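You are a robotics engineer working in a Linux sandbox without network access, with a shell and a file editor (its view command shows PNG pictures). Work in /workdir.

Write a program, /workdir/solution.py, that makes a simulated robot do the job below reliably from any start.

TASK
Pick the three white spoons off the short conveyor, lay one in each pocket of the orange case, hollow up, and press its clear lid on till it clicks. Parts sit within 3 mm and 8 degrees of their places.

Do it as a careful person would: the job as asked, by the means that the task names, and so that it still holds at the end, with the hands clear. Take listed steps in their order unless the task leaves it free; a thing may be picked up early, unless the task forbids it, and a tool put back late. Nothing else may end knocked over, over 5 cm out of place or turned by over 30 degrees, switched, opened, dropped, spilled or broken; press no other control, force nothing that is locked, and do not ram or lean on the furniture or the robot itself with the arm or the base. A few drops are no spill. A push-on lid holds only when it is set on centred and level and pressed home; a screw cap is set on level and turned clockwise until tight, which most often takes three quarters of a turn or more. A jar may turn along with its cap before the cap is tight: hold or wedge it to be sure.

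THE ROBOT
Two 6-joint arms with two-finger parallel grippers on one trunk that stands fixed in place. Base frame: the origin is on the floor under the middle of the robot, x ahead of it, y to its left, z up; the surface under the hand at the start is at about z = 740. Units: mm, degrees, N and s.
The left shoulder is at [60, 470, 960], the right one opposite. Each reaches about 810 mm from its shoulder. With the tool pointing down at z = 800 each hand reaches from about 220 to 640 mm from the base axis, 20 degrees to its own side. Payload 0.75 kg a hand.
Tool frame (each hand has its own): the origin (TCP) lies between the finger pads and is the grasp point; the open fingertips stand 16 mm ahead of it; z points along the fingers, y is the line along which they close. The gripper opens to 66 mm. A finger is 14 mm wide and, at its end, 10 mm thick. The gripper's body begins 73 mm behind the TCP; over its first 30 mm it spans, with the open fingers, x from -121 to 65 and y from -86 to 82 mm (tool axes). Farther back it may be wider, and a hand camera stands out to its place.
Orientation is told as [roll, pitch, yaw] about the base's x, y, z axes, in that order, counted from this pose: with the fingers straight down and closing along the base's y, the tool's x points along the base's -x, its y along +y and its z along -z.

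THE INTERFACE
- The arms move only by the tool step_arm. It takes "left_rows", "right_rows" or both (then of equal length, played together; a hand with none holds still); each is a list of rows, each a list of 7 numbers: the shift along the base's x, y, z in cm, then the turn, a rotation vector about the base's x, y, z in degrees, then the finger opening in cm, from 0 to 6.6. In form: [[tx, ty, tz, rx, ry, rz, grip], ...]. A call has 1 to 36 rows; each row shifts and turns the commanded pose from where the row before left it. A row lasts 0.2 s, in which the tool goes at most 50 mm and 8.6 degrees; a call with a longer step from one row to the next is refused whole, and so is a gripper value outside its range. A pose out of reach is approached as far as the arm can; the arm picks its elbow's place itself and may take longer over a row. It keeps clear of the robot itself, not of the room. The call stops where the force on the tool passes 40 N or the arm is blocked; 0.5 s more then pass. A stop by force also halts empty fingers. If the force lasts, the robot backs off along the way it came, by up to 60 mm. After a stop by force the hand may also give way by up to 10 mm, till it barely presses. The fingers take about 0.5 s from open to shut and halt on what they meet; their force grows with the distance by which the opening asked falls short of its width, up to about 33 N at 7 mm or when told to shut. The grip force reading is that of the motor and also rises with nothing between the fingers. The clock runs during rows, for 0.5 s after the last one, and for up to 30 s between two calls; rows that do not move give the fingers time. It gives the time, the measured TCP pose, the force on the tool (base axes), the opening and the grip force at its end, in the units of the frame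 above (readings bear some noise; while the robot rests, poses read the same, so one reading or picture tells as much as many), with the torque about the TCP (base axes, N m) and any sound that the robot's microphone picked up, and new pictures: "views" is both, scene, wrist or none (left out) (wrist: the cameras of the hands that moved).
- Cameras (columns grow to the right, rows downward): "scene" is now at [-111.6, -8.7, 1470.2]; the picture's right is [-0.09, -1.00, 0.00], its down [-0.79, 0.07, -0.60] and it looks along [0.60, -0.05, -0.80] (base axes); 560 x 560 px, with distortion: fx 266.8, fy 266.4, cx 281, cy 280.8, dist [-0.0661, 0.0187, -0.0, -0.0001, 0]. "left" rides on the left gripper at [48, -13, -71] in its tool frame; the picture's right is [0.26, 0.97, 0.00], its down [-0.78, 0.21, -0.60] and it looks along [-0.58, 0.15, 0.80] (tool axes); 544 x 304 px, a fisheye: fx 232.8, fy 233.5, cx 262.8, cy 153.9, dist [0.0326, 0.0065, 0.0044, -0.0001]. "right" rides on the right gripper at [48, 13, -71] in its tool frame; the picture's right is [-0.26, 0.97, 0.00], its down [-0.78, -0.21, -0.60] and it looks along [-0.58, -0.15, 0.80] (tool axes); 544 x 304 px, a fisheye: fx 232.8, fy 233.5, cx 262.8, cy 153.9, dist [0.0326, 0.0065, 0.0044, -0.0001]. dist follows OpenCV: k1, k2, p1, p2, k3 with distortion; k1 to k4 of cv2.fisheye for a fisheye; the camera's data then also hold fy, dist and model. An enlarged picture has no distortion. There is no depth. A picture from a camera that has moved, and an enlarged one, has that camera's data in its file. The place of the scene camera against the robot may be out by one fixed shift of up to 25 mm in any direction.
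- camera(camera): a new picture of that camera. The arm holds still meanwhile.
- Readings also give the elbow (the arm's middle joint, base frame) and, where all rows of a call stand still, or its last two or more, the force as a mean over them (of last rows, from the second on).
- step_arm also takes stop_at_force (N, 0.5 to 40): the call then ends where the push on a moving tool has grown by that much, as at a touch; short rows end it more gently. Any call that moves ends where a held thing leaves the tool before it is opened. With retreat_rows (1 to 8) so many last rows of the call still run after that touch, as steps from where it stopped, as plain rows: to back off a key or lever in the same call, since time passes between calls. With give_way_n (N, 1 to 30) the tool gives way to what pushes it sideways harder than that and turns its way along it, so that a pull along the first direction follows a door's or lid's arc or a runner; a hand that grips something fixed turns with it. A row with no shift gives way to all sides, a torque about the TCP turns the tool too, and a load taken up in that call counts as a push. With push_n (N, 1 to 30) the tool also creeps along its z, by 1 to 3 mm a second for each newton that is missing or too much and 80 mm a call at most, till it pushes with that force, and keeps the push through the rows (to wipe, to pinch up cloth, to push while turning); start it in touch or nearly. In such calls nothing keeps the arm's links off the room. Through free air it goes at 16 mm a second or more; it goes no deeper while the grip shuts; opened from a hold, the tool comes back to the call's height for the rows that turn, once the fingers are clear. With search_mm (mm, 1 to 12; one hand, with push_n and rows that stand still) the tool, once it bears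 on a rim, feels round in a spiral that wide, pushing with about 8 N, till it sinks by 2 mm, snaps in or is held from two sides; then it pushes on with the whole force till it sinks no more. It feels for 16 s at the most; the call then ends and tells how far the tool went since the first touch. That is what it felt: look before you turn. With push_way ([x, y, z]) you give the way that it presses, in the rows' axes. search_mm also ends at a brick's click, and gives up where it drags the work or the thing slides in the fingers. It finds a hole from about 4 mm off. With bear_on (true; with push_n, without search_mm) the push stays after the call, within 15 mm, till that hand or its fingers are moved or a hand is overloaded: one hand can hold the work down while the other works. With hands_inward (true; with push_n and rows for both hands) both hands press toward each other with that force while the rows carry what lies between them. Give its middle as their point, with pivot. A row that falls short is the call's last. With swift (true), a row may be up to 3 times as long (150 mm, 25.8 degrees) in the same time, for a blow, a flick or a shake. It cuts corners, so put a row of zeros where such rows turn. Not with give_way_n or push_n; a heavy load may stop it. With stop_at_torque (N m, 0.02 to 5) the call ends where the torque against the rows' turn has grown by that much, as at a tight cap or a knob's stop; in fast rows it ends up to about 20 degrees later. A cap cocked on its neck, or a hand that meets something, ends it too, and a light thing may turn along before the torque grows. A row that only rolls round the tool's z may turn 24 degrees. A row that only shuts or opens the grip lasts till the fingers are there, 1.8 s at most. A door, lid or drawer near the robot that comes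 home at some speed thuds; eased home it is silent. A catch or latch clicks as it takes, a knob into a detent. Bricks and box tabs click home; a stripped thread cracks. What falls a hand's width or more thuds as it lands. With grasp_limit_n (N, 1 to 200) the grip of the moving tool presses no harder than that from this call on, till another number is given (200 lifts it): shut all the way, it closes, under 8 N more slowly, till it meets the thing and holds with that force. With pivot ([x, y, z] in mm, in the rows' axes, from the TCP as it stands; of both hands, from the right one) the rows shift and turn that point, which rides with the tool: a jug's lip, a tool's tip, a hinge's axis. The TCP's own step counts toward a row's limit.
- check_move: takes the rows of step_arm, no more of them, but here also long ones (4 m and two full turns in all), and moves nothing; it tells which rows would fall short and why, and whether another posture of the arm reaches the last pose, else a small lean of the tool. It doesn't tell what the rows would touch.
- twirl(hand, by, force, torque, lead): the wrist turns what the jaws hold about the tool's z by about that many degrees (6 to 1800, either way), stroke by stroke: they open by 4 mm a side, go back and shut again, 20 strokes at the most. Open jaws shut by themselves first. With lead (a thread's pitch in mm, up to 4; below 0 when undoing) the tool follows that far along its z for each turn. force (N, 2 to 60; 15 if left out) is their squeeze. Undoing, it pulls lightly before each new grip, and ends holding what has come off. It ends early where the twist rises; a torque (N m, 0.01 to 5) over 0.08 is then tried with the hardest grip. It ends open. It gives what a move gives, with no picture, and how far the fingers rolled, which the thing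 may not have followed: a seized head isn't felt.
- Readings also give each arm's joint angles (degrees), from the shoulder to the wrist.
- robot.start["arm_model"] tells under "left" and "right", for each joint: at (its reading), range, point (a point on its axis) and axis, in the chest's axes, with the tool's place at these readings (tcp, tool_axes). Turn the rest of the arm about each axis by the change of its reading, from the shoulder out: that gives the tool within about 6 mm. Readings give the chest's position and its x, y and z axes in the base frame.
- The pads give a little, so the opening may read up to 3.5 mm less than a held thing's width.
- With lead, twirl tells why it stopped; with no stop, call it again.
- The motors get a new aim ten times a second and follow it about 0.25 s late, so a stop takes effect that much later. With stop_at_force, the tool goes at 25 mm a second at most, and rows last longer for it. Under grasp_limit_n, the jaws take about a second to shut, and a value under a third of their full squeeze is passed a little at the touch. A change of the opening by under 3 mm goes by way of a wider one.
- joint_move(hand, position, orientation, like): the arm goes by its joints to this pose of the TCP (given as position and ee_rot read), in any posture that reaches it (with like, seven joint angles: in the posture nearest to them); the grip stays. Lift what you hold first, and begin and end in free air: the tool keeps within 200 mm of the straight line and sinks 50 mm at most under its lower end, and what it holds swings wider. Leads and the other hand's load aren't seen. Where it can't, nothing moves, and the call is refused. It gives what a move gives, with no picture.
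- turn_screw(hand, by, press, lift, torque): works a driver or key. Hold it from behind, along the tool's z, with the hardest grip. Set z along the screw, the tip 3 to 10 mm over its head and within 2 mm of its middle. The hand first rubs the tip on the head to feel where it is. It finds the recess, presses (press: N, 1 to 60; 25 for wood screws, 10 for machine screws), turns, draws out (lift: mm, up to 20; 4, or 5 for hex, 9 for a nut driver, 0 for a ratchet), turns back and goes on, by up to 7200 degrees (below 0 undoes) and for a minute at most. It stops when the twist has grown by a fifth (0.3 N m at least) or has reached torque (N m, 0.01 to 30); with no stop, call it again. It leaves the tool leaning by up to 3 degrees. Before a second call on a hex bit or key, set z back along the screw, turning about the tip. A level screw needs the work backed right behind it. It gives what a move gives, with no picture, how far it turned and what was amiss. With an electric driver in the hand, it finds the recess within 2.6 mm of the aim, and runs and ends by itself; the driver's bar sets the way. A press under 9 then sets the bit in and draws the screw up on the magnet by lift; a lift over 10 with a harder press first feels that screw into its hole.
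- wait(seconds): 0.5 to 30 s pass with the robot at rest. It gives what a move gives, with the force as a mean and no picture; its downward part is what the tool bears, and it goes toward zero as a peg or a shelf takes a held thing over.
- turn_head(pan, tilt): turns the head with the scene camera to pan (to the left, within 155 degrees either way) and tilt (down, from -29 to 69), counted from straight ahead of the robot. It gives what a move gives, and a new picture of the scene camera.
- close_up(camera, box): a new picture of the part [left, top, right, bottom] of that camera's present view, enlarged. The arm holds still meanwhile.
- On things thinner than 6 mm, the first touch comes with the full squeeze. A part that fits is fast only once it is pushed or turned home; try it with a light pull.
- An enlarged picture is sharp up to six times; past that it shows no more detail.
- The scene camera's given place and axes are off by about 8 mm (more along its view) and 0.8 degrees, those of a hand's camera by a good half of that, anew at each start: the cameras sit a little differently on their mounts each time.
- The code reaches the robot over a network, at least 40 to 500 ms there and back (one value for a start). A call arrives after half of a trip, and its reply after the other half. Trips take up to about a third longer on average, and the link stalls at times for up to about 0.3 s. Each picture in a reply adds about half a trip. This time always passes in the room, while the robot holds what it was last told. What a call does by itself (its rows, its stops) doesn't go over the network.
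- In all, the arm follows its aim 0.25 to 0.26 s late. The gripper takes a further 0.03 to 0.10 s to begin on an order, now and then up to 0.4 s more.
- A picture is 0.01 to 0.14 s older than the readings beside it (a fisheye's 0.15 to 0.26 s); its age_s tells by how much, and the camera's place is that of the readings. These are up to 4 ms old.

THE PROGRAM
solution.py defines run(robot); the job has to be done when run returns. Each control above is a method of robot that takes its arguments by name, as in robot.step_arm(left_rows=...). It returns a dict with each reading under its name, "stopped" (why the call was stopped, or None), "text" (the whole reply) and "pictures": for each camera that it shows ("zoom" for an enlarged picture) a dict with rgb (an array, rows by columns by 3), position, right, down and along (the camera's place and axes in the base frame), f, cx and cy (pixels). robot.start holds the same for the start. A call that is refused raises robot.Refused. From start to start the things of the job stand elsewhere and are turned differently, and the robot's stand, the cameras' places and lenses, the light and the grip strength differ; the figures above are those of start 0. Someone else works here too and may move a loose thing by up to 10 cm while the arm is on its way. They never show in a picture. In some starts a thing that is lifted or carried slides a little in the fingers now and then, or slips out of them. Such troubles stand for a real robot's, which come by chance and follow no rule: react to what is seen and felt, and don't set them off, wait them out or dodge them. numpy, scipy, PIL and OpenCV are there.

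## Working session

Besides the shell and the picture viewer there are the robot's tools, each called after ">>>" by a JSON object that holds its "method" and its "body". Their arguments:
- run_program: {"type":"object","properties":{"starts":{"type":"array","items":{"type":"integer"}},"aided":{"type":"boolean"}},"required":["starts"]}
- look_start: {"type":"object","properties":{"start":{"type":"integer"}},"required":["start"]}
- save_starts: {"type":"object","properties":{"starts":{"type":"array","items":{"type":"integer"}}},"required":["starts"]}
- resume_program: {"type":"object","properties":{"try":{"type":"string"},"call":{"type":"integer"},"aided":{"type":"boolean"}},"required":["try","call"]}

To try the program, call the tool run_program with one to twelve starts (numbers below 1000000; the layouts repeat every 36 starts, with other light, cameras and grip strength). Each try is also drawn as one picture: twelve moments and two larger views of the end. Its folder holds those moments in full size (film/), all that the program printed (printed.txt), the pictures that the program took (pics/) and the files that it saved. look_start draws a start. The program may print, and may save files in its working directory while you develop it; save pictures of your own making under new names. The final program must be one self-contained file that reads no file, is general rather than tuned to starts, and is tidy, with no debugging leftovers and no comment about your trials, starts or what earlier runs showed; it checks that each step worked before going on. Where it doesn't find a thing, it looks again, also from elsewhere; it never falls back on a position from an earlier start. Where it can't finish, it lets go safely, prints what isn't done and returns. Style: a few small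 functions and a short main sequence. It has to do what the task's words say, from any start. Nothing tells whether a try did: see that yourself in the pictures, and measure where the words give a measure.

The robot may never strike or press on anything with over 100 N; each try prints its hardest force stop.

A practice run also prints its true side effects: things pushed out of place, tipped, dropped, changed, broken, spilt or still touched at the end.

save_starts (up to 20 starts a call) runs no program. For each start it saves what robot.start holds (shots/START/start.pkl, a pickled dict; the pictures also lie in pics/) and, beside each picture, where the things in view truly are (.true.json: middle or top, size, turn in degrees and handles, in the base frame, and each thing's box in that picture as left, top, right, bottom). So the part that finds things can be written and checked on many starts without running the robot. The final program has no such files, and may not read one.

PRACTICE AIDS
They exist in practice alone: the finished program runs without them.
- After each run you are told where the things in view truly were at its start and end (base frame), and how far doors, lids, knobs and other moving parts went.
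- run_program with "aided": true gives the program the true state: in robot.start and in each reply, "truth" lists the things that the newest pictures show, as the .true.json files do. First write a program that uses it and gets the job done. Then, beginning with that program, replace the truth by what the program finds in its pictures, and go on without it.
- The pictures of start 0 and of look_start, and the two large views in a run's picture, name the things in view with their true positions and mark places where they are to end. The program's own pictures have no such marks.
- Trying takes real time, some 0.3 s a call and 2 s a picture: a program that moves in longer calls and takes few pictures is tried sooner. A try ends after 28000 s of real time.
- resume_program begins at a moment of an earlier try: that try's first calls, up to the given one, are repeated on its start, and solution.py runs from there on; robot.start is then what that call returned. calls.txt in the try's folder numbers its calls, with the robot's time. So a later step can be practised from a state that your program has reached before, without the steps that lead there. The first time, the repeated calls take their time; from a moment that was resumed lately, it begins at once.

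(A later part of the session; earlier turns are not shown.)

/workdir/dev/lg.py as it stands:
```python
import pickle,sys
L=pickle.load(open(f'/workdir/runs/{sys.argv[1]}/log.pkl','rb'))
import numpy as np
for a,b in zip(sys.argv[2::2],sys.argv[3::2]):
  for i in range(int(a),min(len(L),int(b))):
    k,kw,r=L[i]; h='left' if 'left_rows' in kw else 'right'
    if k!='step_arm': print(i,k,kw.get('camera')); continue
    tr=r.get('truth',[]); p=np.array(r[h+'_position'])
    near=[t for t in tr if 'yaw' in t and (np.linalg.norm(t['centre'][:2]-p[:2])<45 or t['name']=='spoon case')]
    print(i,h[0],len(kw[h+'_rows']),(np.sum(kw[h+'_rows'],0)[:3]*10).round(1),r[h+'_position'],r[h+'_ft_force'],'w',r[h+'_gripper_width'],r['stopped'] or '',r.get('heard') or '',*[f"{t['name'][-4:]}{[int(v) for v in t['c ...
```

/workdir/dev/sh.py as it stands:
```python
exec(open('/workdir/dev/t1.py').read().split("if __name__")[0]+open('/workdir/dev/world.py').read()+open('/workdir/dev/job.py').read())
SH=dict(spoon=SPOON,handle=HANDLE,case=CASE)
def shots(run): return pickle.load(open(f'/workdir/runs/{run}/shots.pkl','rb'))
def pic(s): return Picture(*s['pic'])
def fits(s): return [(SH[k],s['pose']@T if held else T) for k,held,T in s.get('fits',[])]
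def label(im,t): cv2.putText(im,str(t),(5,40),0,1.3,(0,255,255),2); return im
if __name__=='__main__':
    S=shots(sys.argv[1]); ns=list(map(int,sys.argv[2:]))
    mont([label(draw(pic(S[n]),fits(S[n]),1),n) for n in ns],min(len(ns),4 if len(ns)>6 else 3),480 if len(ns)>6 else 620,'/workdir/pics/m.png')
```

>>> {"method": "run_program", "body": {"starts": [49,50,51,53,55,56,58,60,61,62,63,64], "aided": true}}

```text
start 49: the program ran to its end; ended at 371 s after 168 calls; force stops 0; side effects: none; picture: runs/027_start49/film.png
truly, at the start (base frame, mm): spoon case middle [386.0, 86.0, 750.0], turned -76.0 degrees; long spoon middle [547.0, 138.0, 814.0], turned -114.0 degrees; long spoon middle [556.0, -50.0, 814.0], turned 18.0 degrees; long spoon middle [542.0, -162.0, 814.0], turned -76.0 degrees; case lid middle [400.0, -206.0, 757.0], turned -100.0 degrees; long scorched spoon middle [555.0, 45.0, 814.0], turned 38.0 degrees; long scorched spoon middle [550.0, -250.0, 814.0], turned -160.0 degrees
truly, at the end (base frame, mm): spoon case middle [380.0, 87.0, 750.0], turned -76.0 degrees; long spoon middle [367.0, 145.0, 758.0], turned 14.0 degrees; long spoon middle [397.0, 28.0, 758.0], turned 14.0 degrees; long spoon middle [381.0, 87.0, 758.0], turned 14.0 degrees; case lid middle [380.0, 87.0, 771.0], turned -76.0 degrees; long scorched spoon middle [550.0, -250.0, 814.0], turned -160.0 degrees; door lever middle [722.0, 611.0, 1021.0], turned to -0.0 degrees (shut 0.0, open 40.0)
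truly, parts that move: door lever turns from 0 (shut) to 40 (open) degrees: -0 at the start, -0 to -0 on the way, -0 at the end
Done: th 0 setbacks

start 50: the program ran to its end; ended at 621 s after 255 calls; force stops 0; side effects: none; picture: runs/027_start50/film.png
truly, at the start (base frame, mm): spoon case middle [360.0, 139.0, 750.0], turned -69.0 degrees; long spoon middle [514.0, 183.0, 814.0], turned 45.0 degrees; long spoon middle [537.0, -12.0, 814.0], turned -112.0 degrees; long spoon middle [493.0, -126.0, 814.0], turned -178.0 degrees; case lid middle [345.0, -172.0, 757.0], turned -118.0 degrees; long scorched spoon middle [500.0, -200.0, 814.0], turned -160.0 degrees; long scorched spoon middle [505.0, 95.0, 814.0], turned 38.0 degrees
truly, at the end (base frame, mm): spoon case middle [325.0, 222.0, 750.0], turned -69.0 degrees; long spoon middle [304.0, 279.0, 758.0], turned 20.0 degrees; long spoon middle [346.0, 168.0, 758.0], turned 21.0 degrees; long spoon middle [326.0, 223.0, 758.0], turned 21.0 degrees; case lid middle [315.0, -171.0, 757.0], turned -109.0 degrees; door lever middle [672.0, 661.0, 1021.0], turned to -0.0 degrees (shut 0.0, open 40.0); long scorched spoon middle [500.0, -200.0, 814.0], turned -160.0 degrees
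truly, parts that move: door lever turns from 0 (shut) to 40 (open) degrees: -0 at the start, -0 to -0 on the way, -0 at the end
Not done 7 setbacks

start 51: the program ran to its end; ended at 416 s after 182 calls; force stops 0; side effects: none; picture: runs/027_start51/film.png
truly, at the start (base frame, mm): spoon case middle [335.0, 67.0, 750.0], turned -89.0 degrees; long spoon middle [482.0, 186.0, 814.0], turned -4.0 degrees; long spoon middle [487.0, -23.0, 814.0], turned 164.0 degrees; long spoon middle [508.0, -115.0, 814.0], turned 94.0 degrees; case lid middle [334.0, -166.0, 757.0], turned 90.0 degrees; long scorched spoon middle [505.0, 95.0, 814.0], turned 38.0 degrees; long scorched spoon middle [500.0, -200.0, 814.0], turned -160.0 degrees
truly, at the end (base frame, mm): spoon case middle [330.0, 71.0, 750.0], turned -90.0 degrees; long spoon middle [330.0, 133.0, 758.0], turned 3.0 degrees; long spoon middle [330.0, 73.0, 758.0], turned 0.0 degrees; long spoon middle [330.0, 9.0, 758.0], turned 0.0 degrees; case lid middle [330.0, 71.0, 771.0], turned 90.0 degrees; door lever middle [672.0, 661.0, 1021.0], turned to -0.0 degrees (shut 0.0, open 40.0); long scorched spoon middle [500.0, -200.0, 814.0], turned -160.0 degrees
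truly, parts that move: door lever turns from 0 (shut) to 40 (open) degrees: -0 at the start, -0 to -0 on the way, -0 at the end
Done: th 2 setbacks

start 53: the program ran to its end; ended at 550 s after 229 calls; force stops 0; side effects: none; picture: runs/027_start53/film.png
truly, at the start (base frame, mm): spoon case middle [376.0, 184.0, 750.0], turned -89.0 degrees; long spoon middle [579.0, 283.0, 814.0], turned -153.0 degrees; long spoon middle [556.0, 16.0, 814.0], turned 163.0 degrees; long spoon middle [525.0, -69.0, 814.0], turned 53.0 degrees; case lid middle [419.0, -64.0, 757.0], turned -98.0 degrees; long scorched spoon middle [555.0, 145.0, 814.0], turned 38.0 degrees
truly, at the end (base frame, mm): spoon case middle [368.0, 183.0, 750.0], turned -88.0 degrees; long spoon middle [368.0, 244.0, 758.0], turned 2.0 degrees; long spoon middle [369.0, 184.0, 758.0], turned 2.0 degrees; long spoon middle [371.0, 124.0, 758.0], turned 2.0 degrees; case lid middle [368.0, 183.0, 771.0], turned -88.0 degrees; door lever middle [722.0, 711.0, 1021.0], turned to -0.0 degrees (shut 0.0, open 40.0)
truly, parts that move: door lever turns from 0 (shut) to 40 (open) degrees: -0 at the start, -0 to -0 on the way, -0 at the end
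Done: th 2 setbacks

start 55: the program ran to its end; ended at 430 s after 183 calls; force stops 0; side effects: none; picture: runs/027_start55/film.png
truly, at the start (base frame, mm): spoon case middle [332.0, 89.0, 750.0], turned -78.0 degrees; long spoon middle [512.0, 189.0, 814.0], turned -93.0 degrees; long spoon middle [486.0, 1.0, 814.0], turned 140.0 degrees; long spoon middle [491.0, -96.0, 814.0], turned -69.0 degrees; case lid middle [327.0, -130.0, 757.0], turned 90.0 degrees; long scorched spoon middle [500.0, -200.0, 814.0], turned -160.0 degrees; long scorched spoon middle [505.0, 95.0, 814.0], turned 38.0 degrees
truly, at the end (base frame, mm): spoon case middle [325.0, 86.0, 750.0], turned -78.0 degrees; long spoon middle [314.0, 146.0, 758.0], turned 11.0 degrees; long spoon middle [327.0, 85.0, 758.0], turned 12.0 degrees; long spoon middle [339.0, 28.0, 758.0], turned 12.0 degrees; case lid middle [325.0, 86.0, 771.0], turned 102.0 degrees; door lever middle [672.0, 661.0, 1021.0], turned to -0.0 degrees (shut 0.0, open 40.0); long scorched spoon middle [500.0, -200.0, 814.0], turned -160.0 degrees
truly, parts that move: door lever turns from 0 (shut) to 40 (open) degrees: -0 at the start, -0 to -0 on the way, -0 at the end
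Done: th 2 setbacks

start 56: the program ran to its end; ended at 381 s after 177 calls; force stops 0; side effects: none; picture: runs/027_start56/film.png
truly, at the start (base frame, mm): spoon case middle [323.0, 188.0, 750.0], turned 90.0 degrees; long spoon middle [501.0, 220.0, 814.0], turned 97.0 degrees; long spoon middle [495.0, -16.0, 814.0], turned 160.0 degrees; long spoon middle [482.0, -100.0, 814.0], turned -65.0 degrees; case lid middle [350.0, -210.0, 757.0], turned 108.0 degrees; long scorched spoon middle [500.0, -200.0, 814.0], turned -160.0 degrees; long scorched spoon middle [505.0, 95.0, 814.0], turned 38.0 degrees
truly, at the end (base frame, mm): spoon case middle [319.0, 193.0, 750.0], turned 90.0 degrees; long spoon middle [319.0, 253.0, 758.0], turned 179.0 degrees; long spoon middle [320.0, 192.0, 758.0], turned 180.0 degrees; long spoon middle [318.0, 132.0, 758.0], turned 179.0 degrees; case lid middle [319.0, 193.0, 771.0], turned 90.0 degrees; door lever middle [672.0, 661.0, 1021.0], turned to -0.0 degrees (shut 0.0, open 40.0); long scorched spoon middle [500.0, -200.0, 814.0], turned -160.0 degrees
truly, parts that move: door lever turns from 0 (shut) to 40 (open) degrees: -0 at the start, -0 to -0 on the way, -0 at the end
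Done: th 0 setbacks

start 58: the program ran to its end; ended at 437 s after 180 calls; force stops 0; side effects: none; picture: runs/027_start58/film.png
truly, at the start (base frame, mm): spoon case middle [315.0, 70.0, 750.0], turned -94.0 degrees; long spoon middle [436.0, 198.0, 814.0], turned -32.0 degrees; long spoon middle [447.0, -9.0, 814.0], turned -15.0 degrees; long spoon middle [452.0, -86.0, 814.0], turned -80.0 degrees; case lid middle [282.0, -164.0, 757.0], turned -100.0 degrees; long scorched spoon middle [455.0, 95.0, 814.0], turned 38.0 degrees; long scorched spoon middle [450.0, -200.0, 814.0], turned -160.0 degrees
truly, at the end (base frame, mm): spoon case middle [302.0, 85.0, 750.0], turned -91.0 degrees; long spoon middle [303.0, 143.0, 758.0], turned -2.0 degrees; long spoon middle [301.0, 84.0, 758.0], turned 0.0 degrees; long spoon middle [301.0, 24.0, 758.0], turned -4.0 degrees; case lid middle [302.0, 85.0, 771.0], turned -91.0 degrees; door lever middle [622.0, 662.0, 1021.0], turned to -0.0 degrees (shut 0.0, open 40.0); long scorched spoon middle [450.0, -200.0, 814.0], turned -160.0 degrees
truly, parts that move: door lever turns from 0 (shut) to 40 (open) degrees: -0 at the start, -0 to -0 on the way, -0 at the end
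Done: th 1 setbacks

start 60: the program ran to its end; ended at 420 s after 207 calls; force stops 0; side effects: none; picture: runs/027_start60/film.png
truly, at the start (base frame, mm): spoon case middle [396.0, 161.0, 750.0], turned -81.0 degrees; long spoon middle [556.0, 227.0, 814.0], turned 158.0 degrees; long spoon middle [527.0, 11.0, 814.0], turned 169.0 degrees; long spoon middle [543.0, -115.0, 814.0], turned 93.0 degrees; case lid middle [405.0, -101.0, 757.0], turned -106.0 degrees; long scorched spoon middle [550.0, -200.0, 814.0], turned -160.0 degrees; long scorched spoon middle [555.0, 95.0, 814.0], turned 38.0 degrees
truly, at the end (base frame, mm): spoon case middle [389.0, 164.0, 750.0], turned -80.0 degrees; long spoon middle [381.0, 223.0, 758.0], turned 10.0 degrees; long spoon middle [400.0, 105.0, 758.0], turned 10.0 degrees; long spoon middle [389.0, 164.0, 758.0], turned 10.0 degrees; case lid middle [389.0, 164.0, 771.0], turned -80.0 degrees; long scorched spoon middle [550.0, -200.0, 814.0], turned -160.0 degrees; door lever middle [722.0, 661.0, 1021.0], turned to -0.0 degrees (shut 0.0, open 40.0)
truly, parts that move: door lever turns from 0 (shut) to 40 (open) degrees: -0 at the start, -0 to -0 on the way, -0 at the end
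Done: th 0 setbacks

start 61: the program ran to its end; ended at 297 s after 134 calls; force stops 0; side effects: none; picture: runs/027_start61/film.png
truly, at the start (base frame, mm): spoon case middle [344.0, 144.0, 750.0], turned 87.0 degrees; long spoon middle [473.0, 246.0, 814.0], turned -164.0 degrees; long spoon middle [489.0, -29.0, 814.0], turned -111.0 degrees; long spoon middle [502.0, -126.0, 814.0], turned -155.0 degrees; case lid middle [329.0, -132.0, 757.0], turned -80.0 degrees; long scorched spoon middle [505.0, 95.0, 814.0], turned 38.0 degrees; long scorched spoon middle [500.0, -200.0, 814.0], turned -160.0 degrees
truly, at the end (base frame, mm): spoon case middle [344.0, 144.0, 750.0], turned 87.0 degrees; long spoon middle [347.0, 205.0, 758.0], turned 177.0 degrees; long spoon middle [337.0, 92.0, 762.0], turned 60.0 degrees; long spoon middle [342.0, 145.0, 758.0], turned 178.0 degrees; case lid middle [329.0, -132.0, 757.0], turned -80.0 degrees; door lever middle [672.0, 661.0, 1021.0], turned to -0.0 degrees (shut 0.0, open 40.0); long scorched spoon middle [500.0, -200.0, 814.0], turned -160.0 degrees
truly, parts that move: door lever turns from 0 (shut) to 40 (open) degrees: -0 at the start, -0 to -0 on the way, -0 at the end
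Not done 6 setbacks

start 62: the program ran to its end; ended at 332 s after 155 calls; force stops 0; side effects: none; picture: runs/027_start62/film.png
truly, at the start (base frame, mm): spoon case middle [336.0, 208.0, 750.0], turned 103.0 degrees; long spoon middle [489.0, 185.0, 814.0], turned 74.0 degrees; long spoon middle [487.0, -54.0, 814.0], turned 147.0 degrees; long spoon middle [483.0, -121.0, 814.0], turned 178.0 degrees; case lid middle [348.0, -37.0, 757.0], turned 74.0 degrees; long scorched spoon middle [505.0, 95.0, 814.0], turned 38.0 degrees; long scorched spoon middle [500.0, -200.0, 814.0], turned -160.0 degrees
truly, at the end (base frame, mm): spoon case middle [331.0, 213.0, 750.0], turned 103.0 degrees; long spoon middle [317.0, 271.0, 758.0], turned -168.0 degrees; long spoon middle [332.0, 214.0, 758.0], turned -167.0 degrees; long spoon middle [346.0, 155.0, 758.0], turned -167.0 degrees; case lid middle [331.0, 213.0, 771.0], turned 103.0 degrees; door lever middle [672.0, 662.0, 1021.0], turned to -0.0 degrees (shut 0.0, open 40.0); long scorched spoon middle [500.0, -200.0, 814.0], turned -160.0 degrees
truly, parts that move: door lever turns from 0 (shut) to 40 (open) degrees: -0 at the start, -0 to -0 on the way, -0 at the end
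Done: th 1 setbacks

start 63: the program ran to its end; ended at 369 s after 172 calls; force stops 0; side effects: none; picture: runs/027_start63/film.png
truly, at the start (base frame, mm): spoon case middle [343.0, 150.0, 750.0], turned -88.0 degrees; long spoon middle [490.0, 234.0, 814.0], turned 166.0 degrees; long spoon middle [532.0, 39.0, 814.0], turned -119.0 degrees; long spoon middle [482.0, -50.0, 814.0], turned -65.0 degrees; case lid middle [346.0, -144.0, 757.0], turned -119.0 degrees; long scorched spoon middle [500.0, -150.0, 814.0], turned -160.0 degrees; long scorched spoon middle [505.0, 145.0, 814.0], turned 38.0 degrees
truly, at the end (base frame, mm): spoon case middle [341.0, 151.0, 750.0], turned -88.0 degrees; long spoon middle [338.0, 212.0, 758.0], turned 1.0 degrees; long spoon middle [343.0, 92.0, 758.0], turned 2.0 degrees; long spoon middle [342.0, 151.0, 758.0], turned 2.0 degrees; case lid middle [341.0, 151.0, 771.0], turned -88.0 degrees; door lever middle [672.0, 711.0, 1021.0], turned to -0.0 degrees (shut 0.0, open 40.0); long scorched spoon middle [500.0, -150.0, 814.0], turned -160.0 degrees; long scorched spoon middle [505.0, 145.0, 814.0], turned 38.0 degrees
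truly, parts that move: door lever turns from 0 (shut) to 40 (open) degrees: -0 at the start, -0 to -0 on the way, -0 at the end
Done: th 0 setbacks

start 64: the program ran to its end; ended at 503 s after 193 calls; force stops 0; side effects: none; picture: runs/027_start64/film.png
truly, at the start (base frame, mm): spoon case middle [349.0, 99.0, 750.0], turned -64.0 degrees; long spoon middle [462.0, 232.0, 814.0], turned -116.0 degrees; long spoon middle [497.0, -3.0, 814.0], turned -147.0 degrees; long spoon middle [497.0, -117.0, 814.0], turned 67.0 degrees; case lid middle [347.0, -172.0, 757.0], turned -121.0 degrees; long scorched spoon middle [500.0, -200.0, 814.0], turned -160.0 degrees; long scorched spoon middle [505.0, 95.0, 814.0], turned 38.0 degrees
truly, at the end (base frame, mm): spoon case middle [331.0, 90.0, 750.0], turned -71.0 degrees; long spoon middle [311.0, 148.0, 758.0], turned 24.0 degrees; long spoon middle [330.0, 92.0, 758.0], turned 24.0 degrees; long spoon middle [353.0, 34.0, 758.0], turned 23.0 degrees; case lid middle [331.0, 90.0, 771.0], turned -71.0 degrees; door lever middle [672.0, 661.0, 1021.0], turned to -0.0 degrees (shut 0.0, open 40.0); long scorched spoon middle [500.0, -200.0, 814.0], turned -160.0 degrees
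truly, parts that move: door lever turns from 0 (shut) to 40 (open) degrees: -0 at the start, -0 to -0 on the way, -0 at the end
Done: th 1 setbacks
```

```bash
cd /workdir; python3 dev/j.py 027 | cut -c1-215
```

```text
027_start49 Done: th  [+0.6 +1.4 z758 y0 t0] [+1.4 +2.2 z758 y0 t0] [+0.2 +1.0 z758 y0 t0] lid z771 case moved 6 0
027_start50 Not done  [-0.7 +0.8 z758 y-1 t0] [-2.1 +0.3 z758 y0 t0] [-0.6 +1.3 z758 y0 t0] lid z757 case moved 90 0
      # 85 190.0 stopped in row 5 (right hand): the held thing left the tool; the commanded pose is now the
      stopped in row 5 (right hand): the held thing | # 85 190.0 stopped in row 5 (right hand): the held thing left the tool; the commanded pose is now the
      the case, the lid or a white spoon is not to  | survey 182 383.5 case (326.6 219.6 740.1 y-69.2 r-0.1 p-0.1) lid False [] {0, 1, 2}
      the case, the lid or a white spoon is not to  | survey 194 432.6 case (326.6 219.7 740.1 y-69.2 r-0.1 p-0.1) lid False [] {0, 1, 2}
      the case, the lid or a white spoon is not to  | survey 206 475.0 case (326.6 219.6 740.1 y-69.2 r-0.1 p-0.0) lid False [] {0, 1, 2}
      the case, the lid or a white spoon is not to  | survey 218 517.8 case (326.6 219.7 740.1 y-69.2 r-0.1 p-0.1) lid False [] {0, 1, 2}
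      # 242 586.1 stopped in row 11 (right hand): the held thing left the tool; the commanded pose is now th
      stopped in row 11 (right hand): the held thin | # 242 586.1 stopped in row 11 (right hand): the held thing left the tool; the commanded pose is now th
      # 253 613.0 stopped in row 12 (right hand): the held thing left the tool; the commanded pose is now th
      stopped in row 12 (right hand): the held thin | # 253 613.0 stopped in row 12 (right hand): the held thing left the tool; the commanded pose is now th
027_start51 Done: th  [-2.0 +0.0 z758 y3 t0] [-2.0 +0.0 z758 y0 t0] [+2.0 -0.0 z758 y0 t0] lid z771 case moved 6 -1
      a thing is no longer where it was | 44 FAILED spot long spoon expected (475.9 182.3 809.9 y-3.4 r0.0 p0.0) last (500.2 -100.9 810.0 y66.4 r-0.9 p-1.1) 0.08 true [479.0, 265.0, 813.0] y18
      # 124 301.4 stopped in row 5 (left hand): the held thing left the tool; the commanded pose is now the
      stopped in row 5 (left hand): the held thing  | # 124 301.4 stopped in row 5 (left hand): the held thing left the tool; the commanded pose is now the
027_start53 Done: th  [-1.0 +2.1 z758 y0 t0] [-1.0 +1.0 z758 y0 t0] [-0.9 +0.9 z758 y0 t0] lid z771 case moved 8 1
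      a thing is no longer where it was | 172 FAILED spot case lid expected (423.2 -59.8 740.0 y82.4 r-0.0 p-0.0) last (452.5 9.0 753.9 y-93.0 r-0.1 p-0.8) 0.05 true [419.0, -64.0, 757.0] y-98
      a thing is no longer where it was | 178 FAILED spot case lid expected (423.2 -59.8 740.0 y82.2 r-0.0 p-0.0) last (312.1 241.9 740.1 y84.8 r-0.0 p1.1) 0.11 true [419.0, -64.0, 757.0] y-98
027_start55 Done: th  [-1.0 +1.7 z758 y-1 t0] [+1.4 +1.7 z758 y0 t0] [-0.4 +1.6 z758 y0 t0] lid z771 case moved 8 0
      a thing is no longer where it was | 70 FAILED spot long spoon expected (481.7 -93.7 809.9 y-67.9 r0.0 p0.0) last (261.4 45.5 740.1 y-108.1 r0.2 p-1.3) 0.04 true [485.0, -142.0, 814.0] y-
      # 148 358.8 stopped in row 12 (right hand): the held thing left the tool; the commanded pose is now th
      stopped in row 12 (right hand): the held thin | # 148 358.8 stopped in row 12 (right hand): the held thing left the tool; the commanded pose is now th
027_start56 Done: th  [+0.0 +0.0 z758 y-1 t0] [-1.0 -1.0 z758 y0 t0] [-1.0 +1.0 z758 y-1 t0] lid z771 case moved 6 0
027_start58 Done: th  [+2.0 -0.0 z758 y-1 t0] [+1.0 -1.0 z758 y1 t0] [+1.0 +0.1 z758 y-3 t0] lid z771 case moved 20 3
      the spoon has not gone down into its pocket | 122 long spoon (317.6 72.1 753.5 y-3.0 r0.6 p-0.1) d [ 0.9 -2.4  0.6 -1.6] 0.93 true [309.0, 74.0, 758.0] y-3.0 t0
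027_start60 Done: th  [+0.5 +2.4 z758 y0 t0] [+0.0 +0.6 z758 y0 t0] [+0.0 +0.0 z758 y0 t0] lid z771 case moved 8 1
027_start61 Not done  [+1.1 +0.2 z758 y0 t0] [+7.7 +4.3 z762 y-117 t14] [+0.9 +2.0 z758 y1 t0] lid z757 case moved 0 0
      # 122 260.9 stopped in row 20 (right hand): the held thing left the tool; the commanded pose is now th thud
      stopped in row 20 (right hand): the held thin | # 122 260.9 stopped in row 20 (right hand): the held thing left the tool; the commanded pose is now th thud
      no hand reaches the thing that has to be slid | survey 126 267.9 case (347.8 141.9 740.0 y88.1 r-0.1 p-0.0) lid (337.1 -130.8 740.0 y101.0 r-0.0 p-0.0) [(342, 89, 754)] {1, 2}
      no hand reaches the thing that has to be slid | survey 128 267.9 case (347.8 141.9 740.0 y88.0 r-0.1 p-0.1) lid (337.1 -130.8 740.0 y100.9 r-0.0 p-0.0) [(342, 89, 754)] {1, 2}
      no hand reaches the thing that has to be slid | survey 130 267.9 case (347.8 141.9 740.0 y88.1 r-0.1 p-0.0) lid (337.1 -130.8 740.0 y101.0 r-0.0 p-0.0) [(342, 89, 754)] {1, 2}
      no hand reaches the thing that has to be slid | survey 132 267.9 case (347.8 141.9 740.0 y88.1 r-0.1 p-0.0) lid (337.1 -130.8 740.0 y100.9 r-0.0 p-0.0) [(342, 89, 754)] {1, 2}
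      no hand reaches the thing that has to be slid | survey 134 267.9 case (347.8 141.9 740.0 y88.0 r-0.1 p-0.1) lid (337.1 -130.8 740.0 y100.9 r-0.0 p-0.0) [(342, 89, 754)] {1, 2}
027_start62 Done: th  [-0.3 +0.6 z758 y-1 t0] [+0.7 -1.2 z758 y0 t0] [+0.1 -1.6 z758 y0 t0] lid z771 case moved 7 0
      a thing is no longer where it was | 96 FAILED spot long spoon expected (472.7 -111.3 809.9 y178.1 r0.0 p0.0) last (512.7 304.6 809.8 y67.4 r-0.6 p0.3) 0.19 true [479.0, -58.0, 814.0] y16
027_start63 Done: th  [-1.1 -0.9 z758 y-1 t0] [-1.0 -0.1 z758 y0 t0] [+0.0 +1.0 z758 y0 t0] lid z771 case moved 2 0
027_start64 Done: th  [-1.4 -0.0 z758 y5 t0] [-2.2 -0.3 z758 y5 t0] [+0.1 +2.6 z758 y4 t0] lid z771 case moved 20 -7
      a thing does not look as expected | 144 FAILED confirm case lid expected (337.2 -174.2 739.2 y58.4 r0.0 p0.0) last (337.2 -174.2 739.2 y58.4 r0.0 p0.0) 0.00 true [340.0, -143.0, 757.0] y
```

```bash
cd /workdir; export OMP_NUM_THREADS=1; tail -32 runs/027_start50/dbg.txt | grep -v "^Starting" | cut -c1-190; python3 dev/lg.py 027_start50 83 87 239 244 250 255 | cut -c1-250; python3 dev/lg.py 027_start55 145 150 | cut -c1-250;  python3 dev/lg.py 027_start51 122 126 | cut -c1-250; python3 dev/lg.py 027_start61 120 124 | cut -c1-290; python3 dev/t18.py 027_start50 182 230
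```

```text
    165 spoon case (326.0 221.0 739.2 y-69.2 r-0.1 p-0.0) d [-0.6  1.1 -0.8 -0. ] 0.77 true [325.0, 222.0, 750.0] y-69.0 t0
    167 held long spoon [ 0.1 -0.1 -0.1 -0.1  0.   0.1] 0.77 true [344.0, 168.0, 784.0] y20.0 t1
    167 spoon case (325.4 220.8 739.2 y-69.1 r-0.1 p-0.0) d [-0.6 -0.2 -0.   0.1] 0.70 true [325.0, 222.0, 750.0] y-69.0 t0
      settle 174 7 [-0.5  0.6 -0.1  0.1  0.   0.2] [2.9, -5.6, -4.3]
      settle 175 1 [-0.2  0.6  1.   0.1  0.1 -0.1] [-1.8, -0.5, 1.6]
    178 spoon case (325.7 220.9 739.6 y-69.0 r-0.1 p-0.0) d [0.3 0.1 0.4 0.1] 0.67 true [325.0, 222.0, 750.0] y-69.0 t0
    178 long spoon (347.5 166.2 753.5 y21.3 r0.3 p0.6) d [ 0.3  1.4 -0.1  0.3] 0.79 true [346.0, 168.0, 758.0] y21.0 t0
survey 182 383.5 case (326.6 219.6 740.1 y-69.2 r-0.1 p-0.1) lid False [] {0, 1, 2}
survey 194 432.6 case (326.6 219.7 740.1 y-69.2 r-0.1 p-0.1) lid False [] {0, 1, 2}
survey 206 475.0 case (326.6 219.6 740.1 y-69.2 r-0.1 p-0.0) lid False [] {0, 1, 2}
survey 218 517.8 case (326.6 219.7 740.1 y-69.2 r-0.1 p-0.1) lid False [] {0, 1, 2}
survey 230 561.4 case (326.6 219.6 740.1 y-69.2 r-0.1 p-0.1) lid (346.7 -168.6 740.0 y61.4 r-0.0 p-0.0) [] {0, 1, 2}
plan 230 lid right cost 2.0 from (346.7 -168.6 740.0 y61.4 r-0.0 p-0.0) lean -10 roll 0 to (330.0 -20.0 740.0 y90.0 r0.0 p0.0) None
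    232 case lid (344.5 -172.4 738.6 y62.3 r0.0 p0.0) d [-2.2 -3.8 -1.3  0.9] 0.85 true [345.0, -172.0, 757.0] y-118.0 t0
    234 case lid (346.2 -171.9 737.7 y62.4 r0.1 p-0.1) d [ 1.7  0.5 -0.9  0.1] 0.90 true [345.0, -172.0, 757.0] y-118.0 t0
      settle 238 4 [ 0.4  0.3  0.1  0.1  0.  -0. ] [-0.9, -0.1, 1.6]
    gripped 241 15.2 23.0
  # 242 586.1 stopped in row 11 (right hand): the held thing left the tool; the commanded pose is now th 
survey 246 591.6 case (326.6 219.6 740.1 y-69.2 r-0.1 p-0.1) lid (317.3 -167.8 740.0 y68.6 r-0.0 p-0.0) [] {0, 1, 2}
plan 246 lid right cost 2.0 from (317.3 -167.8 740.0 y68.6 r-0.0 p-0.0) lean 10 roll 0 to (330.0 -35.0 740.0 y90.0 r0.0 p0.0) None
    248 case lid (314.4 -172.0 740.1 y65.2 r0.0 p0.0) d [-3.  -4.2  0.1 -3.5] 0.86 true [315.0, -171.0, 757.0] y-115.0 t0
    250 case lid (314.8 -172.7 739.3 y65.3 r-0.3 p-0.1) d [ 0.5 -0.7 -0.8  0.1] 0.90 true [315.0, -171.0, 757.0] y-115.0 t0
      settle 251 1 [-0.3 -0.2 -0.  -0.3 -0.  -0. ] [0.0, 1.5, 3.3]
    gripped 252 15.3 22.9
  # 253 613.0 stopped in row 12 (right hand): the held thing left the tool; the commanded pose is now th 
Not done: 3 of 3 spoons are in their pockets, and the lid is not pressed on.
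83 r 2 [0.9 1.2 2.9] [489.1, -125.8, 826.0] [3.8, 2.7, -3.0] w 44.3   case[325, 222, 750] -69 t0 poon[493, -126, 814] -178 t0
84 r 2 [0. 0. 0.] [489.9, -125.1, 830.1] [-2.0, -2.5, -0.4] w 33.3   case[325, 222, 750] -69 t0 poon[493, -125, 816] -178 t0
85 r 5 [-0.3 -0.3 40.4] [490.4, -123.5, 869.9] [0.8, 0.7, 0.9] w 8.0 stopped in row 5 (right hand): the held thing left the tool; the commanded pose is now the measured one  case[325, 222, 750] -69 t0 poon[467, -123, 814] -131 t0
86 r 2 [0. 0. 0.] [489.6, -123.9, 870.0] [-4.7, -2.2, -1.0] w 0.1   case[325, 222, 750] -69 t0 poon[467, -123, 814] -131 t0
239 r 2 [0. 0. 0.] [345.6, -172.8, 771.4] [0.7, 1.0, 2.1] w 15.2   case[325, 222, 750] -69 t0  lid[346, -173, 757] -118 t0
240 r 2 [ 2.9  2.8 12.9] [345.3, -173.0, 775.7] [3.4, 3.4, -5.1] w 15.2   case[325, 222, 750] -69 t0  lid[345, -173, 761] -118 t0
241 r 6 [-26.4   2.3  -0.3] [322.6, -172.2, 776.7] [5.7, 3.6, -4.7] w 15.2   case[325, 222, 750] -69 t0  lid[323, -172, 762] -118 t0
242 r 12 [ 1.100e+00 -1.000e-01  1.237e+02] [323.4, -171.4, 875.6] [0.2, 1.2, 2.4] w 0.1 stopped in row 11 (right hand): the held thing left the tool; the commanded pose is now the measured one  case[325, 222, 750] -69 t0  lid[315, -171, 757] -115 t0
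243 r 2 [0. 0. 0.] [323.4, -171.4, 875.1] [0.0, -0.1, 2.6] w 0.1   case[325, 222, 750] -69 t0  lid[315, -171, 757] -115 t0
250 close_up right
251 r 3 [  1.1  -3.  -22.9] [313.4, -173.7, 773.1] [0.0, 1.5, 3.3] w 33.8   case[325, 222, 750] -69 t0  lid[315, -171, 757] -115 t0
252 r 2 [0. 0. 0.] [313.4, -173.8, 772.9] [1.1, 1.2, 5.2] w 15.3   case[325, 222, 750] -69 t0  lid[315, -171, 757] -115 t0
253 r 12 [  3.8   2.9 135.9] [314.4, -171.2, 892.1] [0.4, 0.7, 2.0] w 0.0 stopped in row 12 (right hand): the held thing left the tool; the commanded pose is now the measured one  case[325, 222, 750] -69 t0  lid[315, -171, 757] -109 t0
254 r 2 [0. 0. 0.] [314.6, -171.4, 891.7] [0.0, 1.0, 3.1] w 0.0   case[325, 222, 750] -69 t0  lid[315, -171, 757] -109 t0
145 close_up right
146 r 3 [  0.5   4.5 -19.6] [323.8, -128.1, 774.2] [-3.5, -4.3, 3.2] w 33.9   case[332, 89, 750] -78 t0  lid[327, -130, 757] 90 t0
147 r 2 [0. 0. 0.] [324.2, -127.3, 774.4] [-3.4, -4.3, 4.0] w 15.2   case[332, 89, 750] -78 t0  lid[326, -129, 757] 90 t0
148 r 12 [  1.    3.7 135.5] [327.4, -120.8, 890.6] [0.6, 1.3, 3.9] w 0.0 stopped in row 12 (right hand): the held thing left the tool; the commanded pose is now the measured one  case[332, 89, 750] -78 t0  lid[321, -127, 757] 92 t0
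149 r 2 [0. 0. 0.] [327.3, -120.9, 890.3] [0.3, 1.5, 2.4] w 0.0   case[332, 89, 750] -78 t0  lid[321, -127, 757] 92 t0
122 l 2 [ 3.1 -2.4 12.2] [475.4, 165.9, 827.4] [-3.3, 2.1, -2.5] w 44.1   case[335, 67, 750] -89 t0 poon[478, 163, 814] -180 t0
123 l 2 [0. 0. 0.] [477.4, 164.6, 827.8] [3.4, -4.4, 0.3] w 33.3   case[335, 67, 750] -89 t0 poon[480, 162, 814] -180 t0
124 l 5 [-0.6  0.3 42.2] [476.7, 165.9, 865.1] [5.0, -2.6, 0.8] w 14.7 stopped in row 5 (left hand): the held thing left the tool; the commanded pose is now the measured one  case[335, 67, 750] -89 t0 poon[475, 170, 814] -178 t0
125 l 2 [0. 0. 0.] [475.6, 166.6, 865.1] [1.9, -1.9, 0.2] w 0.0   case[335, 67, 750] -89 t0 poon[475, 170, 814] -178 t0
120 r 2 [0. 0. 0.] [489.2, -40.8, 831.9] [9.7, 8.0, -0.9] w 33.1   case[344, 144, 750] 87 t0 poon[490, -29, 814] -111 t0
121 r 5 [ 0.1  0.6 46.8] [488.3, -39.8, 872.8] [0.2, -0.1, -4.4] w 33.1   case[344, 144, 750] 87 t0 poon[489, -27, 855] -110 t0
122 r 23 [-212.3  120.1  -13.5] [314.9, 65.2, 868.8] [5.0, 16.3, -1.9] w 21.6 stopped in row 20 (right hand): the held thing left the tool; the commanded pose is now the measured one thud case[344, 144, 750] 87 t0 poon[337, 91, 762] 60 t12
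123 r 2 [0. 0. 0.] [316.1, 62.1, 868.0] [-2.0, -4.1, -3.3] w 2.1   case[344, 144, 750] 87 t0 poon[337, 92, 762] 60 t14
[array([327., 223., 754.]), array([347., 168., 754.]), array([305., 278., 754.])]
182 spoon [346.7 167.8 753.9] 21 0.66 [1. 1.]
182 spoon [355.8 171.3 753.9] -159 0.37 [-1. -0.]
182 spoon [326.9 223.1 754. ] 21 0.71 [1. 1.]
182 spoon [335.7 226.3 754. ] -159 0.45 [-2. -1.]
182 spoon [304.6 278.1 753.9] 20 0.63 [0. 1.]
182 spoon [312.  281.2 753.8] -157 0.47 [ 2. -1.]
182 spoon [531.8 302.9 809.8] -113 0.35 [ 5. -1.]
[([304.0, 279.0, 758.0], 20.0, 0), ([346.0, 168.0, 758.0], 21.0, 0), ([326.0, 223.0, 758.0], 21.0, 0)]
[array([327., 223., 754.]), array([347., 168., 754.]), array([305., 278., 754.])]
230 spoon [346.7 167.8 753.9] 21 0.66 [1. 1.]
230 spoon [355.8 171.3 753.9] -159 0.37 [-1. -0.]
230 spoon [326.9 223.1 754. ] 21 0.71 [1. 1.]
230 spoon [335.7 226.4 754. ] -159 0.41 [-2. -1.]
230 spoon [304.6 278.1 753.9] 20 0.63 [0. 1.]
230 spoon [311.7 281.2 753.8] -157 0.47 [ 2. -1.]
230 spoon [531.8 303.  809.8] -112 0.33 [ 5. -1.]
[([304.0, 279.0, 758.0], 20.0, 0), ([346.0, 168.0, 758.0], 21.0, 0), ([326.0, 223.0, 758.0], 21.0, 0)]
```

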